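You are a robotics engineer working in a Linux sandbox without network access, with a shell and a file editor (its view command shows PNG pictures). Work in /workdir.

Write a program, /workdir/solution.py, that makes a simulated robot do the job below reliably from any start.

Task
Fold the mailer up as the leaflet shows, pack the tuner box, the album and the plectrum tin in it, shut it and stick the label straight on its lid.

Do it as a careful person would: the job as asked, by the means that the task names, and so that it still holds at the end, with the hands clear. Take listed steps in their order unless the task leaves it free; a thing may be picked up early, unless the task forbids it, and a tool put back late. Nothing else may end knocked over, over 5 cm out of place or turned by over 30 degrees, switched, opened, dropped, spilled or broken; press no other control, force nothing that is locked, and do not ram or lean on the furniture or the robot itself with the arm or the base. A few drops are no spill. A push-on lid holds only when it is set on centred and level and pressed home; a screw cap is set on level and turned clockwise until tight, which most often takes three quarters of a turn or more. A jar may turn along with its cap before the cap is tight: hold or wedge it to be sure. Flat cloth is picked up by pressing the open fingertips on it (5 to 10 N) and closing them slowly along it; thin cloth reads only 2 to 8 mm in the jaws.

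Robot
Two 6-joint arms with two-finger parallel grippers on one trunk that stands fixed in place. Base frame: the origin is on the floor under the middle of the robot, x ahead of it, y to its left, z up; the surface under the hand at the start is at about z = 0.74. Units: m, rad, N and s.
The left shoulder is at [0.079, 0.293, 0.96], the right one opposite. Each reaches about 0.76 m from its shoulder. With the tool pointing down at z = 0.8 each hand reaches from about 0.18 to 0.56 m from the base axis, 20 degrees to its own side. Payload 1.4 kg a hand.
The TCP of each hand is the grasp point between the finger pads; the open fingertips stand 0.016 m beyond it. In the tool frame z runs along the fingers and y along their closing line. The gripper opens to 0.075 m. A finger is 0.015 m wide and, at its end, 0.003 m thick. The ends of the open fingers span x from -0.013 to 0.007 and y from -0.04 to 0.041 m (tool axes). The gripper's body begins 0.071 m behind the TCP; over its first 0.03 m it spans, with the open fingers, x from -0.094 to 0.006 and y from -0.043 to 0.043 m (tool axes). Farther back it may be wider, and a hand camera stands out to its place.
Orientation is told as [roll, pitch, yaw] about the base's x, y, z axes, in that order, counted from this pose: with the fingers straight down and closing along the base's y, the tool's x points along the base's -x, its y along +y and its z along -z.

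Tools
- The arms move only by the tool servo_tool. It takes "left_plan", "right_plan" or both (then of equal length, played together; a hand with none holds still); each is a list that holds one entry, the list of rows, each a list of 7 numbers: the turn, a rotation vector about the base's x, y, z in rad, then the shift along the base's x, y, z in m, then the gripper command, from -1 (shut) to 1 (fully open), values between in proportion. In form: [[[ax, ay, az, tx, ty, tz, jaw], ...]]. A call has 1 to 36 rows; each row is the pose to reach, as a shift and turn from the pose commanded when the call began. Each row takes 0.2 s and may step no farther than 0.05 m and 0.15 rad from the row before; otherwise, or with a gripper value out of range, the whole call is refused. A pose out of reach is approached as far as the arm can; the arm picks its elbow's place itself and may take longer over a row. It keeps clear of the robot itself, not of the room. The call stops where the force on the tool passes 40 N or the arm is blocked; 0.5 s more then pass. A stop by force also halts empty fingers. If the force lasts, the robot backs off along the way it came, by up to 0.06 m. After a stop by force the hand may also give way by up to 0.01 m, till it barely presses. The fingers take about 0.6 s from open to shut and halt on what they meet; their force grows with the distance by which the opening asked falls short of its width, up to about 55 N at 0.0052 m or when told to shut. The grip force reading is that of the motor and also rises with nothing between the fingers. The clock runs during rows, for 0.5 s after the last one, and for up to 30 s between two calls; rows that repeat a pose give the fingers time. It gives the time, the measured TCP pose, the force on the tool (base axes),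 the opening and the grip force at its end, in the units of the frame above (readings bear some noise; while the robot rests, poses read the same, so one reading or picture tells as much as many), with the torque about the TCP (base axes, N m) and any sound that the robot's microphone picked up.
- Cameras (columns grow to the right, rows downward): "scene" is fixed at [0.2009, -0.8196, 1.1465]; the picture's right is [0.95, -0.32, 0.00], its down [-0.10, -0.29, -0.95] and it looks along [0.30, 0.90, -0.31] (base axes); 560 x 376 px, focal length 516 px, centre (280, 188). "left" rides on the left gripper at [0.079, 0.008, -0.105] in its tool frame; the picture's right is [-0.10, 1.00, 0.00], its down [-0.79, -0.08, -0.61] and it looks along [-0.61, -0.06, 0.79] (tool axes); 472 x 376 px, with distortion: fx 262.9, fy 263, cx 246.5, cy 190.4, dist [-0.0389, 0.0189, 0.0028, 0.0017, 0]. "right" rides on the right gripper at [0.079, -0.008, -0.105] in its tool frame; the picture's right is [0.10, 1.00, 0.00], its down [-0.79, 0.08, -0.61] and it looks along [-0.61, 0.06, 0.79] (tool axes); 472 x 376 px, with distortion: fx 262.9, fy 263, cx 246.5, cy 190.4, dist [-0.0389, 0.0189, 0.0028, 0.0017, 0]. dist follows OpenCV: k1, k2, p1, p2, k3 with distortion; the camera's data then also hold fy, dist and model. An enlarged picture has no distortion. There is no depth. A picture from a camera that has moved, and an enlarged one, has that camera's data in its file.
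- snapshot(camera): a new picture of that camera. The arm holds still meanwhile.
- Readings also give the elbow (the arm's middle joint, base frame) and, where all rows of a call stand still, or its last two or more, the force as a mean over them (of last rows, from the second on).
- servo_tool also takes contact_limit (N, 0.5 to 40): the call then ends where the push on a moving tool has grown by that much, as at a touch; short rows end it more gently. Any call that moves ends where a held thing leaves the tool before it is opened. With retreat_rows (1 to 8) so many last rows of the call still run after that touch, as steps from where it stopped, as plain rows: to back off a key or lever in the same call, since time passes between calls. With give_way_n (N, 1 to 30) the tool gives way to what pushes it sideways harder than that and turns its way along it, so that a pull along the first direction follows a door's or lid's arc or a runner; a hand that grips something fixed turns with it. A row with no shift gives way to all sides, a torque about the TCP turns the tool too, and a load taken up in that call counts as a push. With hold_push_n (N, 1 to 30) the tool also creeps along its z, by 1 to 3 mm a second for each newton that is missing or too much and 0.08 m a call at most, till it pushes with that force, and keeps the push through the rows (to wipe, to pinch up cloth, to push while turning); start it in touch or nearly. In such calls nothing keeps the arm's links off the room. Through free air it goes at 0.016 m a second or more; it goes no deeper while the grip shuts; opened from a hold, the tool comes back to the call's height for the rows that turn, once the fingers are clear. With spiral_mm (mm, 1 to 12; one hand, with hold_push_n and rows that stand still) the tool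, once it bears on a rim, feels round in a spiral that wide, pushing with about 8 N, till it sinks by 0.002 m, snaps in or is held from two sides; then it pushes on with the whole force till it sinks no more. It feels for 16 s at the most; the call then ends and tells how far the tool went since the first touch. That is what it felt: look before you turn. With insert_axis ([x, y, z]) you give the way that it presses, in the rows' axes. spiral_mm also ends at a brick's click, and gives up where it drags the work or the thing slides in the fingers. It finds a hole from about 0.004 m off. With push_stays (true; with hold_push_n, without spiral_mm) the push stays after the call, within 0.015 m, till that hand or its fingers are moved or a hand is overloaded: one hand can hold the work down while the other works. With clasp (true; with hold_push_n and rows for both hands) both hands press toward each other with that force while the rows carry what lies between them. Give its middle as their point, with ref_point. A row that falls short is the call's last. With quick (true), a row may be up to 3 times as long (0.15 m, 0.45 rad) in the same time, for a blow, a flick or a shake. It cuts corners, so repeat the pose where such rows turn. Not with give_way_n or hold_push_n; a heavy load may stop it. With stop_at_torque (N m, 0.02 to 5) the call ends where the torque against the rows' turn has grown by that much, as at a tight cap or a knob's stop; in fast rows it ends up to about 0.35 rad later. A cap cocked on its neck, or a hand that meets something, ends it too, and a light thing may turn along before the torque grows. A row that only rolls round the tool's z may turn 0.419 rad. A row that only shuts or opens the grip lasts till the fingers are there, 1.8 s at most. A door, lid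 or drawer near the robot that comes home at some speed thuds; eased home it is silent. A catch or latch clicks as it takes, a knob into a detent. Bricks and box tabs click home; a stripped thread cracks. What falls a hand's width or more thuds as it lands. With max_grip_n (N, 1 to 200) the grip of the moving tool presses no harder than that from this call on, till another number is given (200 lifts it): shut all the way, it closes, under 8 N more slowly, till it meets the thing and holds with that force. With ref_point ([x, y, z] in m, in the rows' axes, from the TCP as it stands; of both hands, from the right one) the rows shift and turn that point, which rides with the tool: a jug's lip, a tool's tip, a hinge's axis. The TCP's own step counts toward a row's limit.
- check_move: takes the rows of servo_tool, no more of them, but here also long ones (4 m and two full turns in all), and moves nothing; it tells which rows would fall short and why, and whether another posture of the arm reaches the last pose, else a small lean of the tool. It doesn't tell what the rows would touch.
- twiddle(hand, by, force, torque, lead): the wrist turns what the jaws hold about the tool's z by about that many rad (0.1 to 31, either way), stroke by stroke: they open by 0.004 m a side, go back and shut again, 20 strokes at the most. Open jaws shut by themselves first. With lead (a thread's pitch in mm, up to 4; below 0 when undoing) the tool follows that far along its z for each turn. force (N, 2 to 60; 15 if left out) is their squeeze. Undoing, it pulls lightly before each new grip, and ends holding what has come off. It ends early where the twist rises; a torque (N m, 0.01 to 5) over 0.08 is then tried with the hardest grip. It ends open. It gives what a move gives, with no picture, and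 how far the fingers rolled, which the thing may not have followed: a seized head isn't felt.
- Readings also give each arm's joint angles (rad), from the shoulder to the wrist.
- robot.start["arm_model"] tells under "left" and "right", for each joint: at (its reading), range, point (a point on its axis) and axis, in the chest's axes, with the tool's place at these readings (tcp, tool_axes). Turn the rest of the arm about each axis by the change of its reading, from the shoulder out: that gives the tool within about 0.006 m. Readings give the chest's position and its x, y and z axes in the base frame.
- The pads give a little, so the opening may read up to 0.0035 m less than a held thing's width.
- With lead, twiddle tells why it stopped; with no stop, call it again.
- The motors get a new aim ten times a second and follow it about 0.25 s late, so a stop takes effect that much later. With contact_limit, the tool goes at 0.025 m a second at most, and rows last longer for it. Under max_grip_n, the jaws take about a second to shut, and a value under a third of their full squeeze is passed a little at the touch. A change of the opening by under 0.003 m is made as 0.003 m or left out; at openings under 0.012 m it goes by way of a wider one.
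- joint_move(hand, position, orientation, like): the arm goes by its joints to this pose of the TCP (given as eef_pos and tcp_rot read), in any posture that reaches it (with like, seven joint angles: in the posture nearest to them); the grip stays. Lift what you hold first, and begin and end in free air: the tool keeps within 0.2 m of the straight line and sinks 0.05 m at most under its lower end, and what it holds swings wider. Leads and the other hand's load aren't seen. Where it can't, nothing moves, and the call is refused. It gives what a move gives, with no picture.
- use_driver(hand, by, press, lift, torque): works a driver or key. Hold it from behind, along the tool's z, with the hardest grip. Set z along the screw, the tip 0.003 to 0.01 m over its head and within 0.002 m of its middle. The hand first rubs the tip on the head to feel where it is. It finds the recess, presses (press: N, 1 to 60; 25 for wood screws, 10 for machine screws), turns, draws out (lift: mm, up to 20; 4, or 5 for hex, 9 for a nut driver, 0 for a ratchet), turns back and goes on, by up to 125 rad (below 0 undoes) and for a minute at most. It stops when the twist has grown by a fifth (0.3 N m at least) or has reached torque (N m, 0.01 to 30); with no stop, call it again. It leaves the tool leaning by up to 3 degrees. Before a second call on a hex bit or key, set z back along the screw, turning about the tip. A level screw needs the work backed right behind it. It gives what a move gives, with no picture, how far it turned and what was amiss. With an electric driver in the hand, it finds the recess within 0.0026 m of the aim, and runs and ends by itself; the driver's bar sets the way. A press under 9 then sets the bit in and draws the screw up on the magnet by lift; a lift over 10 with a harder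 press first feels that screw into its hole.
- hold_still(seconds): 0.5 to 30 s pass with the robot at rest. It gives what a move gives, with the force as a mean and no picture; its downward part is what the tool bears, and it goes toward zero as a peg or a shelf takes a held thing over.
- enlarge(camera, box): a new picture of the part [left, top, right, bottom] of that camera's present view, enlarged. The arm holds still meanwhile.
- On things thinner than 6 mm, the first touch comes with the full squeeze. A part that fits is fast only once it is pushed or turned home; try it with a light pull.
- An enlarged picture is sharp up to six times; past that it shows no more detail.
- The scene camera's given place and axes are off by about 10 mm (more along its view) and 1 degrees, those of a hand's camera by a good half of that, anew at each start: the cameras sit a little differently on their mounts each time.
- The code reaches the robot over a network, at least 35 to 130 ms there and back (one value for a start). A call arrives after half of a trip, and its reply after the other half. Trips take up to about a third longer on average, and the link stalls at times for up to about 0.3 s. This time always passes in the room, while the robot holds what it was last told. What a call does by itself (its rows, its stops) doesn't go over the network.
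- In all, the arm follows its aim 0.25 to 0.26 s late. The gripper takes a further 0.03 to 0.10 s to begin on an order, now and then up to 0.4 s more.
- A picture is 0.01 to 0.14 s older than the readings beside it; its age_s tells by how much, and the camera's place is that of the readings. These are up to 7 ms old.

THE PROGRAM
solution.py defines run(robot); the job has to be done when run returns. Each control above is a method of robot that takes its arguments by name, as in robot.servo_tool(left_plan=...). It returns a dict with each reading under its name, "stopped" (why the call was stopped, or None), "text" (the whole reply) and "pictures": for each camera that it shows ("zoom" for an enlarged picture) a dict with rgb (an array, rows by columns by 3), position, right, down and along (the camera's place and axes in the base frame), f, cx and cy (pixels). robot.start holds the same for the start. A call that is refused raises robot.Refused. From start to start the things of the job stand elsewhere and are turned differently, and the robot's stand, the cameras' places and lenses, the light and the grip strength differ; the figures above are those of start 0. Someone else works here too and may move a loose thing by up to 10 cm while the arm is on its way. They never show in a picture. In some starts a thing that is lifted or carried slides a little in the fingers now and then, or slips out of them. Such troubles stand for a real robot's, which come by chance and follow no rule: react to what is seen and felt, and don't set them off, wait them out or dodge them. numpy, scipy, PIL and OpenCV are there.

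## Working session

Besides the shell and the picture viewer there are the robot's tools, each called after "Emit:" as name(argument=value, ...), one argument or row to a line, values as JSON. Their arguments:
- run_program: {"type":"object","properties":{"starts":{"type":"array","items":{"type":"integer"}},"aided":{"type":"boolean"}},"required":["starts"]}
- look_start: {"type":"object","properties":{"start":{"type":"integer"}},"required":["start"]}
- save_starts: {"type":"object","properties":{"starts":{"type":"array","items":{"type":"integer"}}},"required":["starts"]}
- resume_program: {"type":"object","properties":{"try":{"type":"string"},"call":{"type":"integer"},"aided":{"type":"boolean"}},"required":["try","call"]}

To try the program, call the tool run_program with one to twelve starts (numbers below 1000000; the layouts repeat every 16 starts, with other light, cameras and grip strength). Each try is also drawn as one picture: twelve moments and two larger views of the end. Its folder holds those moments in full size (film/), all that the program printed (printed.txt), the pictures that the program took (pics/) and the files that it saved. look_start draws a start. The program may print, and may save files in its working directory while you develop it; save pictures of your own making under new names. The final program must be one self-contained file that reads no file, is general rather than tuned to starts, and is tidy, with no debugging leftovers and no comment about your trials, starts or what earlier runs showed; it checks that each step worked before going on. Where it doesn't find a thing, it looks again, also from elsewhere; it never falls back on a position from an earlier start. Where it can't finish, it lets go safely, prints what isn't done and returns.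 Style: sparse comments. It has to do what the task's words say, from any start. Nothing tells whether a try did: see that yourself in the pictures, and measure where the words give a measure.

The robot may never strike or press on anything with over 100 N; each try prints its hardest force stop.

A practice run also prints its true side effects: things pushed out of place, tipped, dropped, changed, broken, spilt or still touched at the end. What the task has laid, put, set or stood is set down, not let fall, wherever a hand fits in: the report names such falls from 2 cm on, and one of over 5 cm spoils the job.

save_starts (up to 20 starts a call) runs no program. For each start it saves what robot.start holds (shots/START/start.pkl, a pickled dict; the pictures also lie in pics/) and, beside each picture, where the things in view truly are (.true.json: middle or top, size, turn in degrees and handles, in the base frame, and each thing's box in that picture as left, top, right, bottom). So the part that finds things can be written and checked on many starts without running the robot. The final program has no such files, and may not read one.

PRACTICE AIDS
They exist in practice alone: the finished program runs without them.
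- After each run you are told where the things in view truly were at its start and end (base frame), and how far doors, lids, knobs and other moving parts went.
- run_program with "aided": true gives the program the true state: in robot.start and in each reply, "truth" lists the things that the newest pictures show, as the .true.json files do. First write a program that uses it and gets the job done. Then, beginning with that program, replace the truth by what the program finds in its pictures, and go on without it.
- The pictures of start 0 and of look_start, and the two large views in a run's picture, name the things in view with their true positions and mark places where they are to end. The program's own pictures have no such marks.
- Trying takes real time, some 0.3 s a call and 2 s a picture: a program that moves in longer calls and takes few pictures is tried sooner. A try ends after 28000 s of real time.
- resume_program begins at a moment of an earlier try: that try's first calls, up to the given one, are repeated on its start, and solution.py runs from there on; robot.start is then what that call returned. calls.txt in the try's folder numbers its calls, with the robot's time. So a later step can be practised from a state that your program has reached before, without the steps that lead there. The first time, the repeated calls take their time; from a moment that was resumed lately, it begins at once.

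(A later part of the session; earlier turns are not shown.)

```bash
cd /workdir && cat src/base.py src/motion.py
```

```text
import numpy as np
import cv2
from scipy.spatial.transform import Rotation as Rot
from scipy.optimize import least_squares

X, Y, Z = np.eye(3)
DOWN = np.diag([-1.0, 1.0, -1.0])
D = np.pi / 180


def rv(v):
    return cv2.Rodrigues(np.asarray(v, float))[0]


def logr(R):
    return Rot.from_matrix(R).as_rotvec()


def unit(v):
    v = np.asarray(v, float)
    return v / np.linalg.norm(v)


def pose(R, p):
    T = np.eye(4)
    T[:3, :3], T[:3, 3] = R, p
    return T


def inv(T):
    return pose(T[:3, :3].T, -T[:3, :3].T @ T[:3, 3])


def app(T, P):
    return np.asarray(P, float) @ T[:3, :3].T + T[:3, 3]


def turn(axis, point, angle):
    R = rv(np.asarray(axis, float) * angle)
    return pose(R, np.asarray(point, float) - R @ point)


class Chain:
    """Forward and inverse kinematics of one arm."""

    def __init__(self, model, chest):
        self.idx = [i for i, a in enumerate(model["axis"]) if np.linalg.norm(a) > 0.5]
        self.axis = [unit(model["axis"][i]) for i in self.idx]
        self.point = [np.array(model["point"][i]) + chest for i in self.idx]
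        self.q0 = np.array(model["at"])[self.idx]
        self.lo, self.hi = np.array(model["range"])[self.idx].T
        U, _, V = np.linalg.svd(np.array(model["tool_axes"]).T)
        self.T0 = pose(U @ V, np.array(model["tcp"]) + chest)

    def fk(self, q, jac=False):
        T, axes, points = np.eye(4), [], []
        for a, p, d in zip(self.axis, self.point, q - self.q0):
            axes.append(T[:3, :3] @ a)
            points.append(app(T, p))
            T = T @ turn(a, p, d)
        T = T @ self.T0
        if not jac:
            return T
        axes, points = np.array(axes), np.array(points)
        return T, np.vstack([np.cross(axes, T[:3, 3] - points).T, axes.T]), points

    def batch(self, Q):
        """Turns, tip places, joint points and joint axes for many postures."""
        R, t, points, axes = np.eye(3)[None], np.zeros((len(Q), 3)), [], []
        for a, p, d in zip(self.axis, self.point, (Q - self.q0).T[..., None, None]):
            K = np.array([[0, -a[2], a[1]], [a[2], 0, -a[0]], [-a[1], a[0], 0]])
            points.append(R @ p + t)
            R = R @ (np.eye(3) + np.sin(d) * K + (1 - np.cos(d)) * (K @ K))
            axes.append(R @ a)
            t = points[-1] - R @ p
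        return R @ self.T0[:3, :3], R @ self.T0[:3, 3] + t, np.stack(points, 1), np.stack(axes, 1)

    def ik(self, T, q=None, margin=0.03):
        q = (self.q0 if q is None else q).copy()
        w = np.array([1, 1, 1, 0.2, 0.2, 0.2])
        for _ in range(60):
            F, J, _ = self.fk(q, True)
            e = w * np.r_[T[:3, 3] - F[:3, 3], logr(T[:3, :3] @ F[:3, :3].T)]
            if np.linalg.norm(e) < 2e-5:
                break
            J = J * w[:, None]
            dq = np.linalg.solve(J.T @ J + (1e-5 + 0.02 * np.linalg.norm(e)) * np.eye(6), J.T @ e)
            q = np.clip(q + dq / max(1, np.abs(dq).max() / 0.4), self.lo + margin, self.hi - margin)
        return q, np.linalg.norm(e)


SIDES = ("left", "right")
LAG = np.array([0.006, 0.028, 0.019, 0.025, 0.021, 0.020])  # rad a joint trails by friction
KP = np.array([80.0, 80.0, 80.0, 10.0, 10.0, 10.0])  # N m / rad
SAG = np.array([0, 0, 0.14, 0.33, 0.06, 0]) * D  # rad / N m
LASH = np.array([0.13, 0.1, 0.06, 0.1, 0.12, 0.25]) * D
TIP = 0.016
NO_PUSH = np.zeros(3)


def tool(z, x, p):
    """Fingertip pose at p with the fingers along z and the camera's side toward x."""
    z = unit(z)
    x = unit(np.asarray(x, float) - z * np.dot(x, z))
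    return pose(np.c_[x, np.cross(z, x), z], p)


def shift(T, d):
    return pose(T[:3, :3], T[:3, 3] + d)


def blend(A, B, t):
    w = logr(B[:3, :3] @ A[:3, :3].T)
    return pose(rv(w * t) @ A[:3, :3], A[:3, 3] + t * (B[:3, 3] - A[:3, 3]))


def gap(A, B):
    return np.linalg.norm(A[:3, 3] - B[:3, 3]), np.linalg.norm(logr(A[:3, :3] @ B[:3, :3].T))


TO_TIP = pose(np.eye(3), [0, 0, TIP])


class Arm:
    """One arm. Poses are those of the fingertips; at and goal are true ones, cmd is the motors' own."""

    def __init__(self, name, start):
        self.name = name
        self.side = 1 if name == "left" else -1
        self.chain = Chain(start["arm_model"][name], np.array(start["chest position"]))
        self.chain.T0 = self.chain.T0 @ TO_TIP
        self.zero = np.zeros(6)  # joint zero errors
        self.mount = np.zeros(6)  # camera mount error
        self.lead = np.zeros(6)  # how far each joint's friction is taken up, -1 to 1
        self.read(start)
        self.opening = self.width
        self.rebase()

    def bend(self, q, lead):
        """What sag and backlash add to the joint readings."""
        T, J, p = self.chain.fk(q, True)
        masses = [(1.0, (p[2] + p[3]) / 2, 3), (0.5, p[4], 4), (0.4, p[5], 5), (0.7, app(T, [-0.04, 0, -0.12]), 6)]
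        load = [sum(m * 9.8 * np.cross(c - p[j], -Z) @ J[3:, j] for m, c, k in masses if k > j) for j in range(6)]
        return SAG * load - LASH * np.clip(lead, -1, 1)

    def read(self, r):
        R = Rot.from_euler("xyz", r[self.name + "_tcp_rot"]).as_matrix() @ DOWN
        self.reported = pose(R, r[self.name + "_eef_pos"]) @ TO_TIP
        q = np.array(r[self.name + "_joint angles"])[self.chain.idx]
        self.q_motor = self.chain.ik(self.reported, q, 0)[0]
        self.q = self.q_motor + self.zero + self.bend(self.q_motor, self.lead)
        self.at = self.chain.fk(self.q)
        self.force = np.array(r[self.name + "_ft_force"])
        self.width = r[self.name + "_width"]

    def rebase(self):
        self.cmd, self.goal, self.q_goal = self.reported, self.at, self.q
        self.lead, self.push = np.zeros(6), NO_PUSH

    def rest(self, keep_turn=True):
        """Takes the place where the tips have met something as the goal."""
        self.goal = pose((self.goal if keep_turn else self.at)[:3, :3], self.at[:3, 3])
        self.q_goal, self.lead = self.chain.ik(self.goal, self.q)[0], np.zeros(6)

    def command(self, T, push):
        """The command that brings the tips to T, allowing for friction and for the push wanted."""
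        q, _ = self.chain.ik(T, self.q_goal)
        self.lead = np.clip(self.lead + (q - self.q_goal) / 0.003, -1, 1)
        self.goal, self.q_goal, self.push = T, q, push
        return self.aim()

    def aim(self):
        J = self.chain.fk(self.q_goal, True)[1]
        q = self.q_goal - self.zero - self.bend(self.q_goal, self.lead) + LAG * self.lead + J[:3].T @ self.push / KP
        return self.chain.fk(np.clip(q, self.chain.lo + 0.015, self.chain.hi - 0.015))

    def correction(self):
        e = np.clip(self.q_goal - self.q, -0.03, 0.03)
        ahead = self.lead * LAG
        new = np.where(e * ahead > 0, ahead + e, np.sign(e) * LAG * 0.8)
        self.lead = np.where(np.abs(e) > [0.0012, 0.002, 0.002, 0.004, 0.004, 0.008], new, ahead) / LAG
        return self.aim()

    def solids(self, q=None, width=None):
        """Convex pieces that make up the hand, then those of the arm."""
        T, _, p = self.chain.fk(self.q if q is None else q, True)
        hand = [app(T, s) for s in hand_solids(self.width if width is None else width)]
        links = [(p[0] - 0.03 * Z, p[1], 0.05), (p[1], p[2], 0.045), (p[2], p[3], 0.045), (p[3], p[4], 0.042), (p[4], p[5], 0.04)]
        return hand, [np.vstack([a + r * BALL, b + r * BALL]) for a, b, r in links]


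def slab(x0, x1, y0, y1, z):
    return [(x, y, z) for x in (x0, x1) for y in (y0, y1)]


BALL = np.array([unit(np.subtract(p, 1)) for p in np.ndindex(3, 3, 3) if p != (1, 1, 1)])
FINGER = [(0, -0.006, 0.003), (-0.027, -0.031, 0.008), (-0.051, -0.052, 0.018), (-0.067, -0.094, 0.026), (-0.085, -0.094, 0.029)]


def hand_solids(width):
    out = []
    for s in (-1, 1):
        cuts = [slab(x, 0.006, s * width / 2, s * (width / 2 + t), z) for z, x, t in FINGER]
        out += [a + b for a, b in zip(cuts, cuts[1:])]
    half = max(0.046, width / 2 + 0.03)
    out.append(slab(-0.098, 0.006, -half, half, -0.085) + slab(-0.098, 0.006, -0.046, 0.046, -0.11))
    out.append(slab(-0.095, -0.014, -0.03, 0.03, -0.11) + slab(-0.075, -0.014, -0.03, 0.03, -0.17))
    out.append(slab(-0.02, 0.11, -0.02, 0.02, -0.115) + slab(-0.02, 0.11, -0.02, 0.02, -0.15))
    return [np.array(s) for s in out]


class Way:
    """A waypoint: pose, jaw opening and push on the surroundings; None keeps the last."""

    def __init__(self, T=None, opening=None, push=None, speed=0.03):
        self.T, self.opening, self.push, self.speed = T, opening, push, speed


class Body:
    """Both arms, moved by waypoints."""

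    def __init__(self, robot):
        self.robot = robot
        self.arms = {h: Arm(h, robot.start) for h in SIDES}
        self.left, self.right = self.arms["left"], self.arms["right"]
        self.reply = robot.start

    def send(self, rows, **options):
        count = len(next(iter(rows.values())))
        for a in range(0, count, 36):
            plans = {}
            for h, part in rows.items():
                arm, part = self.arms[h], part[a:a + 36]
                C = arm.cmd @ inv(TO_TIP)
                plans[h + "_plan"] = [[
                    [*map(float, logr(T[:3, :3] @ C[:3, :3].T)), *map(float, (T @ inv(TO_TIP) - C)[:3, 3]),
                     float(np.clip(w / 0.0375 - 1, -1, 1))] for T, w in part]]
                arm.cmd = part[-1][0]
            self.reply = self.robot.servo_tool(**plans, **options)
            for arm in self.arms.values():
                arm.read(self.reply)
            if self.reply["stopped"] or "out of reach" in self.reply["text"]:
                for h in rows:
                    self.arms[h].rebase()
                return False
        return True

    def play(self, rows, **options):
        """Sends commands, with rows put in where a step would be too long."""
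        last = {h: self.arms[h].cmd for h in rows}
        out = {h: [] for h in rows}
        for i in range(len(next(iter(rows.values())))):
            steps = [gap(last[h] @ inv(TO_TIP), rows[h][i][0] @ inv(TO_TIP)) for h in rows]
            n = int(max(max(d / 0.047, a / 0.14) for d, a in steps)) + 1
            for h in rows:
                T, w = rows[h][i]
                out[h] += [(blend(last[h], T, (k + 1) / n), w) for k in range(n)]
                last[h] = T
        return self.send(out, **options)

    def move(self, ways, hold=0, **options):
        """ways maps arms to waypoints; the arms' n-th waypoints are reached together."""
        ways = {a: w if isinstance(w, list) else [w] for a, w in ways.items()}
        rows = {a.name: [] for a in ways}
        for i in range(max(map(len, ways.values()))):
            legs, n = {}, 1
            for a, ws in ways.items():
                w = ws[i] if i < len(ws) else Way()
                T = a.goal if w.T is None else w.T
                push = a.push if w.push is None else np.asarray(w.push, float)
                d, ang = gap(a.goal, T)
                n = max(n, int(np.ceil(max(d / w.speed, ang / 0.12, np.linalg.norm(push - a.push) / 3) - 1e-6)))
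                a.opening = a.opening if w.opening is None else w.opening
                legs[a] = (a.goal, T, a.push, push)
            for a, (A, B, f, g) in legs.items():
                for t in np.arange(1, n + 1) / n:
                    rows[a.name].append((a.command(blend(A, B, t), f + t * (g - f)), a.opening))
        for h in rows:
            rows[h] += rows[h][-1:] * hold
        return self.play(rows, **options)

    def settle(self, *arms, tol=0.0012, tries=3):
        for _ in range(tries):
            off = [a for a in arms if gap(a.at, a.goal)[0] > tol]
            if not off:
                break
            self.play({a.name: [(a.correction(), a.opening)] for a in off})
```

```bash
cd /workdir && cat src/vision.py
```

```text
THICK = 0.003
MID = THICK / 2
TABLE = 0.74


def mirrored(half):
    return half + [(u, -v) for u, v in half[::-1]]


def blank_panels():
    """name: (parent, hinge point, hinge axis, outline) of the flat blank, in mm; u runs to the lid, v left."""
    P = {
        "floor": (None, (0, 0), (1, 0), mirrored([(-66.5, 108), (66.5, 108)])),
        "front": ("floor", (-66.5, 0), (0, 1), mirrored([(-119, 3), (-123, 9), (-129, 10.5), (-129, 105), (-66.5, 105)])),
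        "back": ("floor", (66.5, 0), (0, -1), mirrored([(66.5, 105), (129.5, 105)])),
        "lid": ("back", (129.5, 0), (0, -1), mirrored([(129.5, 97), (259, 97)])),
        "tuck": ("lid", (259, 0), (0, -1), mirrored([(259, 92), (301, 91.5), (308.5, 89.5), (314, 84), (316, 77)])),
    }
    ear = [(68.5, 105), (68.5, 160), (71, 165), (76, 167), (107, 167), (125.5, 144), (127.5, 105)]
    wing = [(132.5, 97), (137, 112), (149, 127), (165, 140), (185, 150), (233, 150), (251, 97)]
    for s, n in ((1, "l"), (-1, "r")):
        def side(points, k=1):
            return [(k * u, s * v) for u, v in points]
        P["outer_" + n] = ("floor", (0, 108 * s), (s, 0), side([(-66.5, 108), (-66.5, 171.2), (66.5, 171.2), (66.5, 108)]))
        P["top_" + n] = ("outer_" + n, (0, 171.2 * s), (s, 0), side([(-63, 171.2), (-63, 178), (63, 178), (63, 171.2)]))
        P["inner_" + n] = ("top_" + n, (0, 178 * s), (s, 0), side([(-62, 178), (-60.5, 240), (60.5, 240), (62, 178)]))
        P["fear_" + n] = ("front", (-98, 105 * s), (s, 0), side(ear, -1))
        P["bear_" + n] = ("back", (98, 105 * s), (s, 0), side(ear))
        P["wing_" + n] = ("lid", (193, 97 * s), (s, 0), side(wing))
    return {n: (p, np.array([*h, MID * 1000]) / 1000, unit([*a, 0]), np.array(o) / 1000) for n, (p, h, a, o) in P.items()}


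PANELS = blank_panels()
SLOTS = [np.array([(a * 19.3, b * 99.5), (a * 47.7, b * 99.5), (a * 47.7, b * 104), (a * 19.3, b * 104)]) / 1000
         for a in (-1, 1) for b in (-1, 1)]


def panel_poses(angles):
    out = {}
    for n, (parent, point, axis, _) in PANELS.items():
        out[n] = np.eye(4) if parent is None else out[parent] @ turn(axis, point, angles.get(n, 0.0))
    return out


def inside(poly, pts):
    a, b = poly[:, None], np.roll(poly, -1, 0)[:, None]
    x, y = pts[None, :, 0], pts[None, :, 1]
    cross = (a[..., 1] > y) != (b[..., 1] > y)
    at = a[..., 0] + (y - a[..., 1]) * (b[..., 0] - a[..., 0]) / (b[..., 1] - a[..., 1] + 1e-12)
    return (cross & (x < at)).sum(0) % 2 == 1


def cut_edges(step=0.005):
    """Points along the cut edges: panel, place, direction along the edge, direction away from the card."""
    rows = []
    loops = [(n, p[3], 1) for n, p in PANELS.items()] + [("floor", s, -1) for s in SLOTS]
    for n, poly, sense in loops:
        for a, b in zip(poly, np.roll(poly, -1, 0)):
            t = unit(b - a)
            out = np.array([t[1], -t[0]])
            out = out * sense * (-1 if inside(poly, ((a + b) / 2 + 1e-4 * out)[None])[0] else 1)
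            k = max(1, round(np.linalg.norm(b - a) / step))
            pts = a + (b - a) * ((np.arange(k) + 0.5) / k)[:, None]
            if sense > 0:
                pts = pts[~np.any([inside(p[3], pts + 0.0006 * out) for p in PANELS.values()], 0)]
            rows += [(n, [*p, MID], [*t, 0], [*out, 0]) for p in pts]
    return [np.array(c) for c in zip(*rows)]


EDGE_PANEL, EDGE_AT, EDGE_ALONG, EDGE_OUT = cut_edges()


class View:
    """A picture with its camera; T is the camera's pose as the robot reports it."""

    def __init__(self, pic):
        self.rgb = np.asarray(pic["rgb"])
        U, _, V = np.linalg.svd(np.array([pic["right"], pic["down"], pic["along"]]).T)
        self.T = pose(U @ V, pic["position"])
        self.f = np.array([pic["f"], pic.get("fy", pic["f"])])
        self.c = np.array([pic["cx"], pic["cy"]]) - 0.5
        self.dist = np.array(pic.get("dist", [0.0] * 5), float)
        self.size = np.array(self.rgb.shape[1::-1])
        im = cv2.GaussianBlur(self.rgb.astype(np.float32), (0, 0), 0.6)
        self.im = im
        self.yellow = np.minimum(im[..., 0], im[..., 1] * 1.25) - 1.6 * im[..., 2]
        self.blocked = np.zeros(self.rgb.shape[:2], np.uint8)

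    def project(self, Q):
        """Pixels of points given in the camera's frame."""
        p = Q[..., :2] / np.maximum(Q[..., 2:], 1e-3)
        x, y = p[..., 0], p[..., 1]
        k1, k2, p1, p2, _ = self.dist
        r = np.minimum(x * x + y * y, 2.5)
        g = 1 + k1 * r + k2 * r * r
        p = np.stack([x * g + 2 * p1 * x * y + p2 * (r + 2 * x * x), y * g + p1 * (r + 2 * y * y) + 2 * p2 * x * y], -1)
        return p * self.f + self.c

    def rays(self, px):
        K = np.array([[self.f[0], 0, self.c[0]], [0, self.f[1], self.c[1]], [0, 0, 1]])
        p = cv2.undistortPoints(np.asarray(px, float).reshape(-1, 1, 2), K, self.dist).reshape(-1, 2)
        return np.c_[p, np.ones(len(p))]

    def sample(self, im, px):
        px = np.asarray(px, np.float32)
        grid = px if px.ndim == 3 else px[None]
        out = cv2.remap(im, grid[..., 0], grid[..., 1], cv2.INTER_LINEAR, borderMode=cv2.BORDER_REPLICATE)
        return out if px.ndim == 3 else out[0]

    def free(self, px, margin=3):
        ok = np.all((px > margin) & (px < self.size - 1 - margin), -1)
        return ok & (self.sample(self.blocked, np.clip(px, -9, 999)) == 0)


def visible_edges(view, C, angles):
    """Edge points of the faces turned to a camera, for C = the mailer's pose in that camera's frame."""
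    poses = {n: C @ T for n, T in panel_poses(angles).items()}
    at = EDGE_AT.copy()
    Q, keep = np.zeros_like(at), np.ones(len(at), bool)
    along, out = np.zeros_like(at), np.zeros_like(at)
    for n, T in poses.items():
        m = EDGE_PANEL == n
        eye = inv(T)[:3, 3]
        at[m, 2] += MID * np.sign(eye[2] - MID)
        Q[m], along[m], out[m] = app(T, at[m]), EDGE_ALONG[m] @ T[:3, :3].T, EDGE_OUT[m] @ T[:3, :3].T
        keep[m] = abs(eye[2] - MID) > 0.12 * np.linalg.norm(Q[m], axis=1)
    px = view.project(Q)
    keep &= (Q[:, 2] > 0.03) & view.free(px)
    for n, T in poses.items():
        eye, q = inv(T)[:3, 3], app(inv(T), Q)
        t = (MID - eye[2]) / (q[:, 2] - eye[2] + 1e-12)
        hit = (t > 0) & ((1 - t) * np.linalg.norm(Q, axis=1) > 0.002) & (EDGE_PANEL != n)
        keep &= ~(hit & inside(PANELS[n][3], (eye + t[:, None] * (q - eye))[:, :2]))
    t = view.project(Q + 1e-4 * along) - px
    normal = np.c_[t[:, 1], -t[:, 0]] / (np.linalg.norm(t, axis=1)[:, None] + 1e-12)
    normal *= np.sign(np.sum(normal * (view.project(Q + 1e-4 * out) - px), 1))[:, None]
    return EDGE_PANEL[keep], at[keep], px[keep], normal[keep]


def find_steps(view, px, normal, reach):
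    """Along each normal, the nearest clear step from card to something else."""
    s = np.arange(-reach - 2, reach + 2.01, 0.5)
    line = px[:, None] + s[None, :, None] * normal[:, None]
    y = view.sample(view.yellow, line)
    drop = (y[:, :-4] - y[:, 4:]) / (np.maximum(y[:, :-4], 0) + 25) * (y[:, :-4] > 12)
    slope = (y[:, :-4] - y[:, 4:]) * (drop > 0.2) * view.free(line[:, 2:-2], 1)
    s = s[2:-2]
    k = np.clip(np.argmax(slope * np.exp(-0.5 * (s / (0.6 * reach)) ** 2), 1), 1, len(s) - 2)
    i = np.arange(len(px))
    for _ in range(3):
        k = np.clip(k + (slope[i, k + 1] > slope[i, k]) - (slope[i, k - 1] > slope[i, k]), 1, len(s) - 2)
    a, b, c = slope[i, k - 1], slope[i, k], slope[i, k + 1]
    sub = np.clip(0.25 * (c - a) / np.maximum(2 * b - a - c, 1e-6), -0.5, 0.5)
    return px + (s[k] + sub)[:, None] * normal, b > 0


def nudge(T, x):
    return T @ pose(rv(x[3:6]), x[:3])


def place_edges(names, at, angles):
    poses, P = panel_poses(angles), np.zeros_like(at)
    for n in set(names):
        P[names == n] = app(poses[n], at[names == n])
    return P


def fit_view(view, C0, angles, reaches=(24, 14, 8, 5, 3), sigma=(0.02, 0.08)):
    """The mailer's pose in one camera's frame, its covariance and the share of edges found."""
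    x, scale = np.zeros(6), np.repeat(sigma, 3)
    for reach in reaches:
        names, at, px, normal = visible_edges(view, nudge(C0, x), angles)
        if len(px) < 30:
            return C0, np.diag(scale ** 2), 0.0
        seen, ok = find_steps(view, px, normal, reach)
        P, seen, normal = place_edges(names[ok], at[ok], angles), seen[ok], normal[ok]

        def res(x):
            return np.r_[np.sum((view.project(app(nudge(C0, x), P)) - seen) * normal, 1), x / scale]
        r = least_squares(res, x, loss="cauchy", f_scale=reach / 5, x_scale=scale, max_nfev=15)
        x = r.x
    return nudge(C0, x), 4 * np.linalg.inv(r.jac.T @ r.jac + np.diag(scale ** -2.0)), np.sum(np.abs(r.fun[:-6]) < 1) / len(px)


def card_mask(view):
    r, g, b = np.moveaxis(view.im, 2, 0)
    warm = (r > 60) & (r > 0.9 * g) & (g > 0.55 * r) & (b < 0.8 * g) & (view.blocked == 0)
    if warm.sum() < 500:
        return warm, warm
    ratio = np.clip(b / (g + 1), 0, 1)
    cut = cv2.threshold((ratio[warm] * 255).astype(np.uint8), 0, 1, cv2.THRESH_OTSU)[0] / 255
    card = warm & (ratio < np.clip(cut, 0.3, 0.52))
    return card, warm & ~card


def find_blank(view, step=0.004):
    """Coarse pose of the flat blank on the table, by matching its shape against the yellow."""
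    x, y = np.meshgrid(np.arange(-0.1, 1.05, step), np.arange(-0.7, 0.6, step), indexing="ij")
    Q = app(inv(view.T), np.stack([x, y, 0 * x + TABLE + THICK], -1))
    px = view.project(Q)
    card, table = card_mask(view)
    seen = view.free(px) & (Q[..., 2] > 0.05) & (np.linalg.norm(Q[..., :2], axis=-1) < 1.3 * Q[..., 2])
    votes = (view.sample(card.astype(np.float32) - table, px) * seen).astype(np.float32)
    n, best = int(0.34 / step), (-np.inf, None)
    for yaw in np.arange(-60, 61, 3) * D:
        R, shape = rv(Z * yaw), np.zeros((2 * n + 1, 2 * n + 1), np.float32)
        for p in PANELS.values():
            cv2.fillPoly(shape, [np.round(((p[3] @ R[:2, :2].T)[:, ::-1] / step + n) * 16).astype(np.int32)], 1, shift=4)
        score = cv2.matchTemplate(votes, shape, cv2.TM_CCORR)
        i, j = np.unravel_index(score.argmax(), score.shape)
        if score[i, j] > best[0]:
            best = score[i, j], pose(R, [x[i + n, 0], y[0, j + n], TABLE])
    return best[1]


FINGER_OUTLINE = np.array([[5.6, 18.5, -54], [5.3, 7.8, -27.7], [5, 3.3, -0.6], [5, 0.5, 0], [-7.3, 0.5, 0], [-32.7, 1.2, -30]]) / 1000


def finger_edges(view, camera, width, reach):
    """The fingers' silhouettes: model points, where they are seen and the normals there."""
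    P, along = [], []
    for s in (-1, 1):
        W = (FINGER_OUTLINE + [0, width / 2, 0]) * [1, s, 1]
        for a, b, n in zip(W, W[1:], (10, 12, 2, 4, 14)):
            P.append(a + (b - a) * ((np.arange(n) + 0.5) / n)[:, None])
            along.append(np.tile(unit(b - a) * s, (n, 1)))
    P, along, C = np.vstack(P), np.vstack(along), inv(camera)
    px = view.project(app(C, P))
    t = view.project(app(C, P + 1e-4 * along)) - px
    normal = np.c_[-t[:, 1], t[:, 0]] / np.linalg.norm(t, axis=1)[:, None]
    s = np.arange(-reach - 1.5, reach + 1.51, 0.5)
    y = view.sample(view.im.mean(2), px[:, None] + s[None, :, None] * normal[:, None])
    slope = y[:, 4:] - y[:, :-4]
    slope, s = slope * (slope > 0.25 * y[:, 4:]), s[2:-2]
    i, k = np.arange(len(px)), np.clip(slope.argmax(1), 1, len(s) - 2)
    a, b, c = slope[i, k - 1], slope[i, k], slope[i, k + 1]
    sub = np.clip(0.25 * (c - a) / np.maximum(2 * b - a - c, 1e-6), -0.5, 0.5)
    return P[b > 8], (px + (s[k] + sub)[:, None] * normal)[b > 8], normal[b > 8]


MOUNT_SIGMA = np.array([0.0035, 0.0035, 0.006, 0.007, 0.007, 0.007])


def fit_mount(views):
    """The hand camera's mount error, from where the open fingers appear in its pictures."""
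    x = np.zeros(6)
    for reach in (16, 10, 5, 3, 2):
        found = [(v, *finger_edges(v, nudge(v.on_hand, x), v.width, reach)) for v in views]

        def res(x):
            e = [np.sum((v.project(app(inv(nudge(v.on_hand, x)), P)) - seen) * n, 1) for v, P, seen, n in found]
            return np.r_[np.concatenate(e) * 2 / np.sqrt(len(views)), x / MOUNT_SIGMA]
        x = least_squares(res, x, loss="cauchy", f_scale=reach / 2.5, x_scale=MOUNT_SIGMA).x
    return x


def block(view, solids, grow=4):
    """Marks the pixels that these convex pieces hide."""
    mask = np.zeros_like(view.blocked)
    for S in solids:
        Q = app(inv(view.T), S)
        Q = Q[Q[:, 2] > 0.02]
        if len(Q) > 2:
            cv2.fillConvexPoly(mask, cv2.convexHull(np.clip(view.project(Q), -3000, 3000).astype(np.int32)), 1)
    view.blocked |= cv2.dilate(mask, np.ones((2 * grow + 1,) * 2, np.uint8))
```

```bash
cd /workdir && cat src/plan.py src/world.py src/dev.py; cat mk.sh last.sh lib.py
```

```text
def surface(solid, step):
    """Points on the edges and faces of a piece given by two four-cornered ends."""
    a, b = solid[:4], solid[4:]
    spans = (a[0] - a[2], b[0] - b[2]), (a[0] - a[1], b[0] - b[1]), a - b
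    i, j, k = np.meshgrid(*[np.linspace(0, 1, int(np.linalg.norm(s, axis=1).max() / step) + 2) for s in spans])
    on = (i % 1 == 0) | (j % 1 == 0) | (k % 1 == 0)
    i, j, k = i[on, None], j[on, None], k[on, None]
    ends = [(1 - i) * ((1 - j) * e[0] + j * e[1]) + i * ((1 - j) * e[2] + j * e[3]) for e in (a, b)]
    return (1 - k) * ends[0] + k * ends[1]


def panel_points(outline, step=0.011):
    rim = [a + (b - a) * t for a, b in zip(outline, np.roll(outline, -1, 0))
           for t in np.linspace(0, 1, int(np.linalg.norm(b - a) / 0.007) + 1, endpoint=False)]
    grid = np.stack(np.meshgrid(*map(np.arange, outline.min(0) + step / 2, outline.max(0), (step, step))), -1).reshape(-1, 2)
    P = np.vstack([rim, grid[inside(outline, grid)]])
    return np.c_[P, np.full(len(P), MID)]


PANEL_POINTS = {n: panel_points(p[3]) for n, p in PANELS.items()}
STAND_POINTS = surface(np.array(slab(0.11, 0.15, -0.42, 0.42, 0.835) + slab(0.11, 0.15, -0.42, 0.42, 0.895)), 0.02)
WRIST = np.array([-0.044, 0, -0.182])
NOTHING = np.zeros((0, 3))


def box_distance(P, low, high):
    d = np.maximum(np.subtract(low, P), P - high)
    return np.linalg.norm(np.maximum(d, 0), axis=-1) + np.minimum(d.max(-1), 0)


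def rod_distance(P, a, b):
    a, d = a[:, None], (b - a)[:, None]
    t = np.clip(np.sum((P - a) * d, -1) / np.sum(d * d, -1), 0, 1)
    return np.linalg.norm(P - a - t[..., None] * d, axis=-1)


def arm_distance(R, t, joints, width, points):
    """Distances of points from the hand and forearm, for a batch of postures."""
    P = (points - t[:, None]) @ R
    x, y, z = P[..., 0], np.abs(P[..., 1]) - width / 2, P[..., 2]
    cuts = np.array(FINGER[::-1]).T
    sides = np.stack([x - 0.006, 0.72 * (np.interp(z, cuts[0], cuts[1]) - x), -y, y - np.interp(z, cuts[0], cuts[2]), z, -0.085 - z], -1)
    finger = np.linalg.norm(np.maximum(sides, 0), axis=-1) + np.minimum(sides.max(-1), 0)
    half = max(0.046, width / 2 + 0.03)
    wrist = t + R @ WRIST
    return np.min([
        finger, box_distance(P, (-0.098, -half, -0.11), (0.006, half, -0.085)),
        box_distance(P, (-0.02, -0.02, -0.15), (0.11, 0.02, -0.115)),
        rod_distance(points, t + R @ [-0.05, 0, -0.125], wrist) - 0.038,
        rod_distance(points, wrist, joints[:, 3]) - 0.048, rod_distance(points, joints[:, 3], joints[:, 2]) - 0.045], 0)


def arm_points(arm, q, width):
    R, t, joints, _ = arm.chain.batch(q[None])
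    T, wrist = pose(R[0], t[0]), t[0] + R[0] @ WRIST
    rods = [(app(T, [-0.05, 0, -0.125]), wrist, 0.038), (wrist, joints[0, 3], 0.048), (joints[0, 3], joints[0, 2], 0.045)]
    return np.vstack([app(T, surface(s, 0.028)) for s in hand_solids(width)]
                     + [a + (b - a) * k + r * BALL for a, b, r in rods for k in (0, 0.33, 0.67, 1)])


class Aim:
    """What one waypoint asks: the hand's point `on` at `at`, leanings (tool axis, direction, weight) and room."""

    def __init__(self, at, on=(0, 0, 0), leans=(), opening=0.0, push=NO_PUSH, things=NOTHING, other=NOTHING, firm=1.0, room=0.014):
        self.at, self.on, self.leans, self.opening = np.array(at, float), np.array(on, float), leans, opening
        self.push, self.things, self.firm, self.room = np.array(push, float), things, firm, room
        self.robot = np.vstack([STAND_POINTS, other])
        self.corners = np.vstack(hand_solids(opening))


def motor_angles(arm, Q, push):
    R, t, joints, axes = arm.chain.batch(Q)
    return Q - arm.zero + np.cross(axes, t[:, None] - joints) @ push / KP


def aim_errors(arm, aim, q):
    """Weighted shortfalls of one waypoint at q and at small steps from it."""
    Q = q + np.vstack([np.zeros(6), 1e-4 * np.eye(6)])
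    R, t, joints, _ = arm.chain.batch(Q)
    motor = motor_angles(arm, Q, aim.push)
    out = [(t + R @ aim.on - aim.at) * aim.firm / 0.001]
    out += [(R @ a - b) * w if np.ndim(b) else ((R @ a)[:, 2:] - b) * w for a, b, w in aim.leans]
    out.append(np.maximum(np.maximum(arm.chain.lo - motor, motor - arm.chain.hi) + 0.09, 0) * 60)
    out.append(np.maximum(Q[:, 2:3] - 2.65, 0) * 15)
    lowest = TABLE + np.minimum(-0.25 * aim.corners[:, 2] - 0.006, 0.014)
    out.append(np.maximum(lowest - (aim.corners @ R[:, 2].T).T - t[:, 2:], 0) / 0.003)
    room = np.clip(0.35 * np.linalg.norm(aim.things - t[0], axis=1) - 0.009 - 0.15 * aim.opening, -0.008, aim.room)
    for state, points, room, scale in (((R, t, joints), aim.things, room, 0.004),
                                       (arm.chain.batch(motor)[:3], aim.robot, np.full(len(aim.robot), 0.03), 0.003)):
        short = room - arm_distance(*[s[:1] for s in state], aim.opening, points)[0]
        worst = np.argsort(-short)[:min(np.sum(short > 0), 40)]
        weight = 1 / (scale * (1 + 0.25 * np.arange(len(worst))))
        out.append((room[worst] - arm_distance(*state, aim.opening, points[worst])) * weight)
    out = np.hstack(out)
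    return out[0], (out[1:] - out[0]).T / 1e-4


def solve(arm, aims, Q, smooth=2.0, rounds=25):
    """Joint angles that best meet a row of aims, and what they still cost."""
    n = len(aims)
    S = np.kron(np.diff(np.eye(n), axis=0), np.eye(6)) * smooth
    S = S.T @ S

    def weigh(Q):
        parts = [aim_errors(arm, a, q) for a, q in zip(aims, Q)]
        return sum(e @ e for e, _ in parts) + Q.ravel() @ S @ Q.ravel(), parts
    (cost, parts), damp = weigh(Q), 100.0
    for _ in range(rounds):
        H, g = S + damp * np.eye(6 * n), S @ Q.ravel()
        for k, (e, J) in enumerate(parts):
            H[6 * k:6 * k + 6, 6 * k:6 * k + 6] += J.T @ J
            g[6 * k:6 * k + 6] += J.T @ e
        step = np.linalg.solve(H, -g).reshape(n, 6)
        new = Q + step / np.maximum(1, np.abs(step).max(1, keepdims=True) / 0.3)
        for _ in range(2):
            new = pull_in(arm, aims, new, [(e + J @ d)[:3] for (e, J), d in zip(parts, new - Q)])
        trial = weigh(new)
        if trial[0] < cost:
            done = cost - trial[0] < 0.004 * cost + 0.01 and damp < 50
            Q, (cost, parts), damp = new, trial, max(damp / 4, 0.5)
            if done:
                break
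        elif damp > 2e4:
            break
        else:
            damp *= 6
    return Q, [e @ e for e, _ in parts], cost


def pull_in(arm, aims, Q, errors):
    """Takes the curvature out of a step, so that each point lies where the linear step meant it to."""
    R, t, joints, axes = arm.chain.batch(Q)
    p = t + np.einsum("kij,kj->ki", R, [a.on for a in aims])
    want = np.array([a.at + e * 0.001 / a.firm for a, e in zip(aims, errors)])
    J = np.cross(axes, p[:, None] - joints)
    return Q + (J @ np.linalg.solve(J.transpose(0, 2, 1) @ J + 1e-4 * np.eye(3), (want - p)[..., None]))[..., 0]


class Plan:
    """The cheapest of several ways (lists of aims) to do one thing."""

    def __init__(self, arm, choices, seeds=((0, -1.3), (0, 0), (0, 1.3)), smooth=2.0):
        self.arm, starts = arm, []
        for k, aims in enumerate(choices):
            bare = [Aim(a.at, a.on, a.leans, a.opening, a.push, firm=a.firm) for a in aims]
            d = aims[0].at - arm.chain.point[0]
            for swing, roll in seeds:
                Q = [np.array([np.arctan2(d[1], d[0]), 0.4, 1.5, 1.0, np.pi / 2 + swing, roll])]
                for a in bare:
                    Q.append(solve(arm, [a], Q[-1][None], rounds=12)[0][0])
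                Q = np.array(Q[1:])
                if all(j != k or np.abs(Q - P).max() > 0.25 for _, j, P in starts):
                    Q, _, cost = solve(arm, aims, Q, smooth, 6)
                    starts.append((cost, k, Q))
        ends = [(solve(arm, choices[k], Q, smooth), k) for _, k, Q in sorted(starts, key=lambda s: s[0])[:3]]
        (self.Q, self.costs, self.cost), self.choice = min(ends, key=lambda e: e[0][2])
        self.aims = choices[self.choice]
        self.poses = [arm.chain.fk(q) for q in self.Q]

    def swept(self, which=slice(None)):
        """The points that this arm's motors are told to pass."""
        return np.vstack([arm_points(self.arm, motor_angles(self.arm, q[None], a.push)[0], a.opening)
                          for q, a in zip(self.Q[which], self.aims[which])])


class Failed(Exception):
    """A step could not be done."""


STAND = np.array(slab(-0.12, 0.15, -0.42, 0.42, 0.835) + slab(-0.12, 0.15, -0.42, 0.42, 0.895))


class World(Body):
    """The robot with its cameras and what it knows of the mailer."""

    def __init__(self, robot):
        super().__init__(robot)
        self.M = None  # the mailer's floor on the table
        self.angles = {}
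        self.scene_fix = np.zeros(6)
        self.scene = None

    def picture(self, camera, box=None):
        r = self.robot.snapshot(camera=camera) if box is None else self.robot.enlarge(camera=camera, box=box)
        view = View(next(iter(r["pictures"].values())))
        view.arm = self.arms.get(camera)
        view.nominal = view.T
        if view.arm:
            view.on_hand, view.width = inv(view.arm.reported) @ view.T, view.arm.width
            view.q = view.arm.q - view.arm.zero
        self.place_view(view)
        return view

    def place_view(self, view):
        arm = view.arm
        view.T = arm.chain.fk(view.q + arm.zero) @ nudge(view.on_hand, arm.mount) if arm else nudge(view.nominal, self.scene_fix)
        view.blocked[:] = 0
        for a in self.arms.values():
            hand, links = a.solids()
            block(view, hand[:-2] if a is arm else hand + links, 5)
        if not arm:
            block(view, [STAND])

    def scene_zoom(self, points, margin=0.02):
        """An enlarged scene picture that takes in these points."""
        full = self.scene
        Q = app(inv(nudge(full.nominal, self.scene_fix)), np.array(points))
        px = full.project(Q)
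        half = np.ptp(px, axis=0) / 2 + margin / Q[:, 2].mean() * full.f[0]
        half = min(max(np.max(half / full.size), 0.085), 0.5) * full.size
        mid = np.clip((px.max(0) + px.min(0)) / 2, half, full.size - half)
        if half[0] > 0.45 * full.size[0]:
            return self.picture("scene")
        return self.picture("scene", [int(v) for v in (*(mid - half), *(mid + half))])

    def corners(self, names=PANELS):
        poses = panel_poses(self.angles)
        return np.vstack([app(self.M @ poses[n], np.c_[PANELS[n][3], np.full(len(PANELS[n][3]), MID)]) for n in names])

    def calibrate(self, sights):
        """Joint zero errors of both arms and the blank's place, from hand pictures of the flat blank."""
        M0 = self.M

        def unpack(x):
            return nudge(M0, [x[0], x[1], x[2], 0, 0, x[3]]), {self.left: x[4:10], self.right: x[10:16]}

        weights = []
        for view, C, cov in sights:
            tip = app(inv(C) @ inv(view.on_hand), [0, 0, -0.1])
            G = np.block([[np.eye(3), np.cross(np.eye(3), tip)], [np.zeros((3, 3)), np.eye(3)]])
            noise = G @ np.diag([0.0008] * 3 + [0.003] * 3) ** 2 @ G.T
            weights.append(np.linalg.cholesky(np.linalg.inv(cov + noise)).T)
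        scale = np.r_[0.05, 0.05, 0.001, 0.2, [0.025] * 12, [0.004] * 6]

        def mount(arm, x):
            turned = x[16:19] if arm is self.left else x[19:22]
            m = arm.mount + np.r_[0, 0, 0, turned]
            m[:3] -= np.cross(turned, [0, 0, 0.13])
            return m

        def res(x):
            M, zero = unpack(x)
            e = []
            for (view, C, _), W in zip(sights, weights):
                T = view.arm.chain.fk(view.q + zero[view.arm]) @ nudge(view.on_hand, mount(view.arm, x))
                E = inv(C) @ inv(T) @ M
                e.append(W @ np.r_[E[:3, 3], logr(E[:3, :3])])
            return np.r_[np.concatenate(e), x / scale]
        r = least_squares(res, np.zeros(22), loss="soft_l1", x_scale=scale)
        self.M, zero = unpack(r.x)
        return zero, {a: mount(a, r.x) for a in zero}, np.median(np.abs(r.fun[:-22]))

    def survey(self):
        """Finds the blank and calibrates the arms and cameras on it."""
        L, R = self.left, self.right
        self.scene = self.picture("scene")
        self.move({a: Way(self.home(a), 0.075) for a in (L, R)})
        sights, views = [], {L: [], R: []}
        for a in (R, L):
            self.move({a: Way(tool([-0.25, -0.25 * a.side, -1], [-1, 0.35 * a.side, 0], [0.35, 0.04 * a.side, 0.93]))})
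            views[a].append(self.picture(a.name))
            view = views[a][0]
            a.mount = fit_mount(views[a])
            self.place_view(view)
            C, cov, share = fit_view(view, inv(view.T) @ find_blank(view), {})
            if share > 0.4:
                sights.append((view, C, cov))
            self.move({a: Way(self.home(a))})
        if not sights:
            raise Failed("the blank was not found")
        M = sights[0][0].T @ sights[0][1]
        self.M = pose(rv(Z * np.arctan2(M[1, 0], M[0, 0])), [*M[:2, 3], TABLE])
        for a in (R, L):
            s = a.side
            for z, x, p in (([0.1, -0.2, -1], [-1, 0.1, 0], [0.03, 0.10, 0.10]), ([0.3, -0.3, -1], [-0.1, 1, 0], [0.0, -0.03, 0.10]),
                            ([0.5, -0.6, -1], [0.4, 1, 0], [0.1, 0.02, 0.13]), ([0, -0.7, -1], [-1, 0.2, 0], [0.06, 0.03, 0.10]),
                            ([-0.1, 0.1, -1], [-0.5, -1, 0], [0.0, 0.16, 0.11])):
                flip = [1, s, 1]
                place = app(self.M, np.multiply(p, flip))
                place[:2] = max(place[0], 0.33), s * max(s * place[1], -0.05)
                T = tool(np.multiply(z, flip), np.multiply(x, flip), place)
                if a.chain.ik(T, margin=0.08)[1] > 1e-3:
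                    continue
                self.move({a: Way(T)})
                view = self.picture(a.name)
                views[a].append(view)
                C, cov, share = fit_view(view, inv(view.T) @ self.M, {})
                if share < 0.5:
                    C, cov, share = fit_view(view, inv(view.T) @ find_blank(view), {})
                if share > 0.45:
                    sights.append((view, C, cov))
            self.move({a: Way(self.home(a))})
            a.mount = fit_mount(views[a])
        self.sights = sights
        zero, mount, self.misfit = self.calibrate(sights)
        for a in (L, R):
            a.zero, a.mount = zero[a], mount[a]
            a.read(self.reply)
            a.rest()
        self.calibrate_scene()
        self.shares = len(sights)

    def calibrate_scene(self):
        view = self.scene_zoom(self.corners(), 0.04)
        best = (0, None)
        for C0 in (inv(view.T) @ self.M, inv(view.T) @ find_blank(view)):
            C, _, share = fit_view(view, C0, {}, sigma=(0.03, 0.03))
            best = max(best, (share, C), key=lambda b: b[0])
        self.scene_share = best[0]
        if best[0] > 0.3:
            E = inv(view.nominal) @ self.M @ inv(best[1])
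            self.scene_fix = np.r_[E[:3, 3], logr(E[:3, :3])]

    def home(self, a):
        return tool([0, 0, -1], [-1, 0.3 * a.side, 0], [0.33, 0.27 * a.side, 0.95])


import pickle, base64, zlib, copy
np.set_printoptions(suppress=True,linewidth=200)
_f=[]
def log(*a):
    if not _f: _f.append(open('log.txt','w'))
    _f[0].write(' '.join(map(str,a))+'\n'); _f[0].flush()
SHORT={'front wall':'front','back wall':'back','lid':'lid','tuck flap':'tuck'}
for _s in ('left','right'):
    for _a,_b in (('outer wall','outer'),('wall top','top'),('inner wall','inner'),('front ear','fear'),('back ear','bear'),('lid wing','wing'),('wing','wing')):
        SHORT[_s+' '+_a]=_b+'_'+_s[0]
def tangles(truth):
    return {SHORT.get(t['name'][7:],t['name'][7:]):t['now'] for t in truth or [] if 'now' in t}
def truthM(t):
    t={x['name']:x for x in t}; m=t['mailer']
    return pose(rv(Z*(m['yaw']+90)*D),[*m['centre'][:2],0.74])
class Tap:
    def __init__(s,robot,n=0): s.r=robot; s.n=n; s.start=robot.start; s.Refused=robot.Refused; s.truth=robot.start.get('truth'); s.b=None; s.keep=True; s.time=0
    def __getattr__(s,k):
        f=getattr(s.r,k)
        def g(**kw):
            r=f(**kw); s.n+=1
            s.truth=r.get('truth',s.truth); s.time=r.get('time_s',s.time)
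            if r.get('stopped'): log('  !! call',s.n,'stopped:',str(r['stopped'])[:150])
            for l in r['text'].split('\n'):
                if any(w in l.lower() for w in('sound','heard','click','thud','out of reach')) and k!='check_move': log('  !! call',s.n,l[:200])
            if r.get('pictures') and s.keep and k in('snapshot','enlarge'):
                pickle.dump(dict(n=s.n,kw=kw,pic=next(iter(r['pictures'].values())),truth=r.get('truth'),state=state_of(s.b) if s.b else None),open('shot%04d.pkl'%s.n,'wb'))
            return r
        return g
def plain(o):
    if isinstance(o,View): return ('View',{k:(v.name if k=='arm' and v else v) for k,v in o.__dict__.items() if k not in('rgb','im','yellow','blocked')})
    return o
def state_of(b):
    d={k:plain(v) for k,v in b.__dict__.items() if k not in('robot','arms','left','right','reply','sights')}
    d['reply']={k:v for k,v in b.reply.items() if k not in('pictures','truth')}
    d['arms']={h:dict(a.__dict__,chain=a.chain.__dict__) for h,a in b.arms.items()}
    d['n']=getattr(b.robot,'n',0)
    return copy.deepcopy(d)
def restore(d,robot=None,cls=None):
    cls=cls or globals().get('Job',World)
    b=cls.__new__(cls); b.__dict__.update(d); b.arms={}
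    for h,x in d['arms'].items():
        a=Arm.__new__(Arm); a.__dict__.update(x); a.chain=Chain.__new__(Chain); a.chain.__dict__.update(x['chain']); b.arms[h]=a
    b.left,b.right=b.arms['left'],b.arms['right']
    for k,v in d.items():
        if isinstance(v,tuple) and v and isinstance(v[0],str) and v[0]=='View':
            w=View.__new__(View); w.__dict__.update(v[1]); w.arm=b.arms.get(w.arm); setattr(b,k,w)
    if robot is not None: b.robot=Tap(robot,d['n']); b.robot.b=b
    return b
def begin(robot):
    if 'STATE' in globals(): return restore(pickle.loads(zlib.decompress(base64.b64decode(STATE))),robot)
    t=Tap(robot); t.b=globals().get('Job',World)(t); return t.b
def save(b,name):
    pickle.dump(state_of(b),open(name+'.state','wb')); log('== saved',name,'call',b.robot.n,'t',b.robot.time)
def tshow(b,tag=''):
    t=b.robot.truth or []
    log('   ',b.robot.n,tag,{k:v for k,v in tangles(t).items() if abs(v)>0.4},*[(x['centre'],x['yaw'],x['tilt']) for x in t if x['name']=='mailer'])
def mshow(b,a,tag=''):
    M=b.M; f=lambda T:(app(inv(M),T[:3,3])*1000).round(1)
    log(b.robot.n,tag,a.name[0],'goal',f(a.goal),'at',f(a.at),'rot',(M[:3,:3].T@logr(a.at[:3,:3]@a.goal[:3,:3].T)/D).round(1),'F',(M[:3,:3].T@a.force).round(1),'w',a.width,{k:v for k,v in tangles(b.robot.truth).items() if abs(v)>0.4})
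def zoom(b,P,w=0.2,tag=''):
    v=b.scene_zoom([app(b.M,P)],w/3); tshow(b,tag); return v
#!/bin/bash
# mk.sh exp.py [runs/NNN_startS/name.state]
cd /workdir; cat $(cat srcs) $1 > solution.py
if [ -n "$2" ]; then python3 -c "
import base64,zlib,pickle,sys
d=open('$2','rb').read(); print('STATE=',repr(base64.b64encode(zlib.compress(d)).decode())); print('resume at call',pickle.loads(d)['n'],file=sys.stderr)" >> solution.py; fi
python3 -m py_compile /workdir/solution.py
#!/bin/bash
# last.sh cols scale [pattern] : log and montage of the newest run
R=${R:-$(ls -dt /workdir/runs/*/ | head -1)}; echo $R; [ -z "$Q" ] && cut -c1-${W:-260} $R/log.txt | tail -${N:-60}; tail -5 $R/printed.txt | cut -c1-300
python3 /workdir/mont.py /workdir/pics/m.png ${1:-3} ${2:-0.8} $(ls $R/pics/*.png | grep -v /000_ | grep -E "${3:-.}" | tail -${K:-12})
import pickle,glob,os,sys,json,time
for _n in open('/workdir/srcs').read().split(): exec(open('/workdir/'+_n).read())
np.set_printoptions(suppress=True,linewidth=200,precision=2)
def log(*a): print(*a)
def draw(view,C,angles,sc=1):
    im=cv2.resize(view.rgb[:,:,::-1],None,fx=sc,fy=sc,interpolation=cv2.INTER_CUBIC)
    n,at,px,nm=visible_edges(view,C,angles)
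    for p in px: cv2.circle(im,tuple(np.round((p+0.5)*sc-0.5).astype(int).tolist()),1,(255,0,0),-1)
    return im
def mont(ims,cols,out='/workdir/pics/m.png'):
    H=max(i.shape[0] for i in ims);W=max(i.shape[1] for i in ims)
    M=np.zeros((H*((len(ims)+cols-1)//cols),W*cols,3),np.uint8)
    for k,i in enumerate(ims): M[k//cols*H:k//cols*H+i.shape[0],k%cols*W:k%cols*W+i.shape[1]]=i
    cv2.imwrite(out,M)
```

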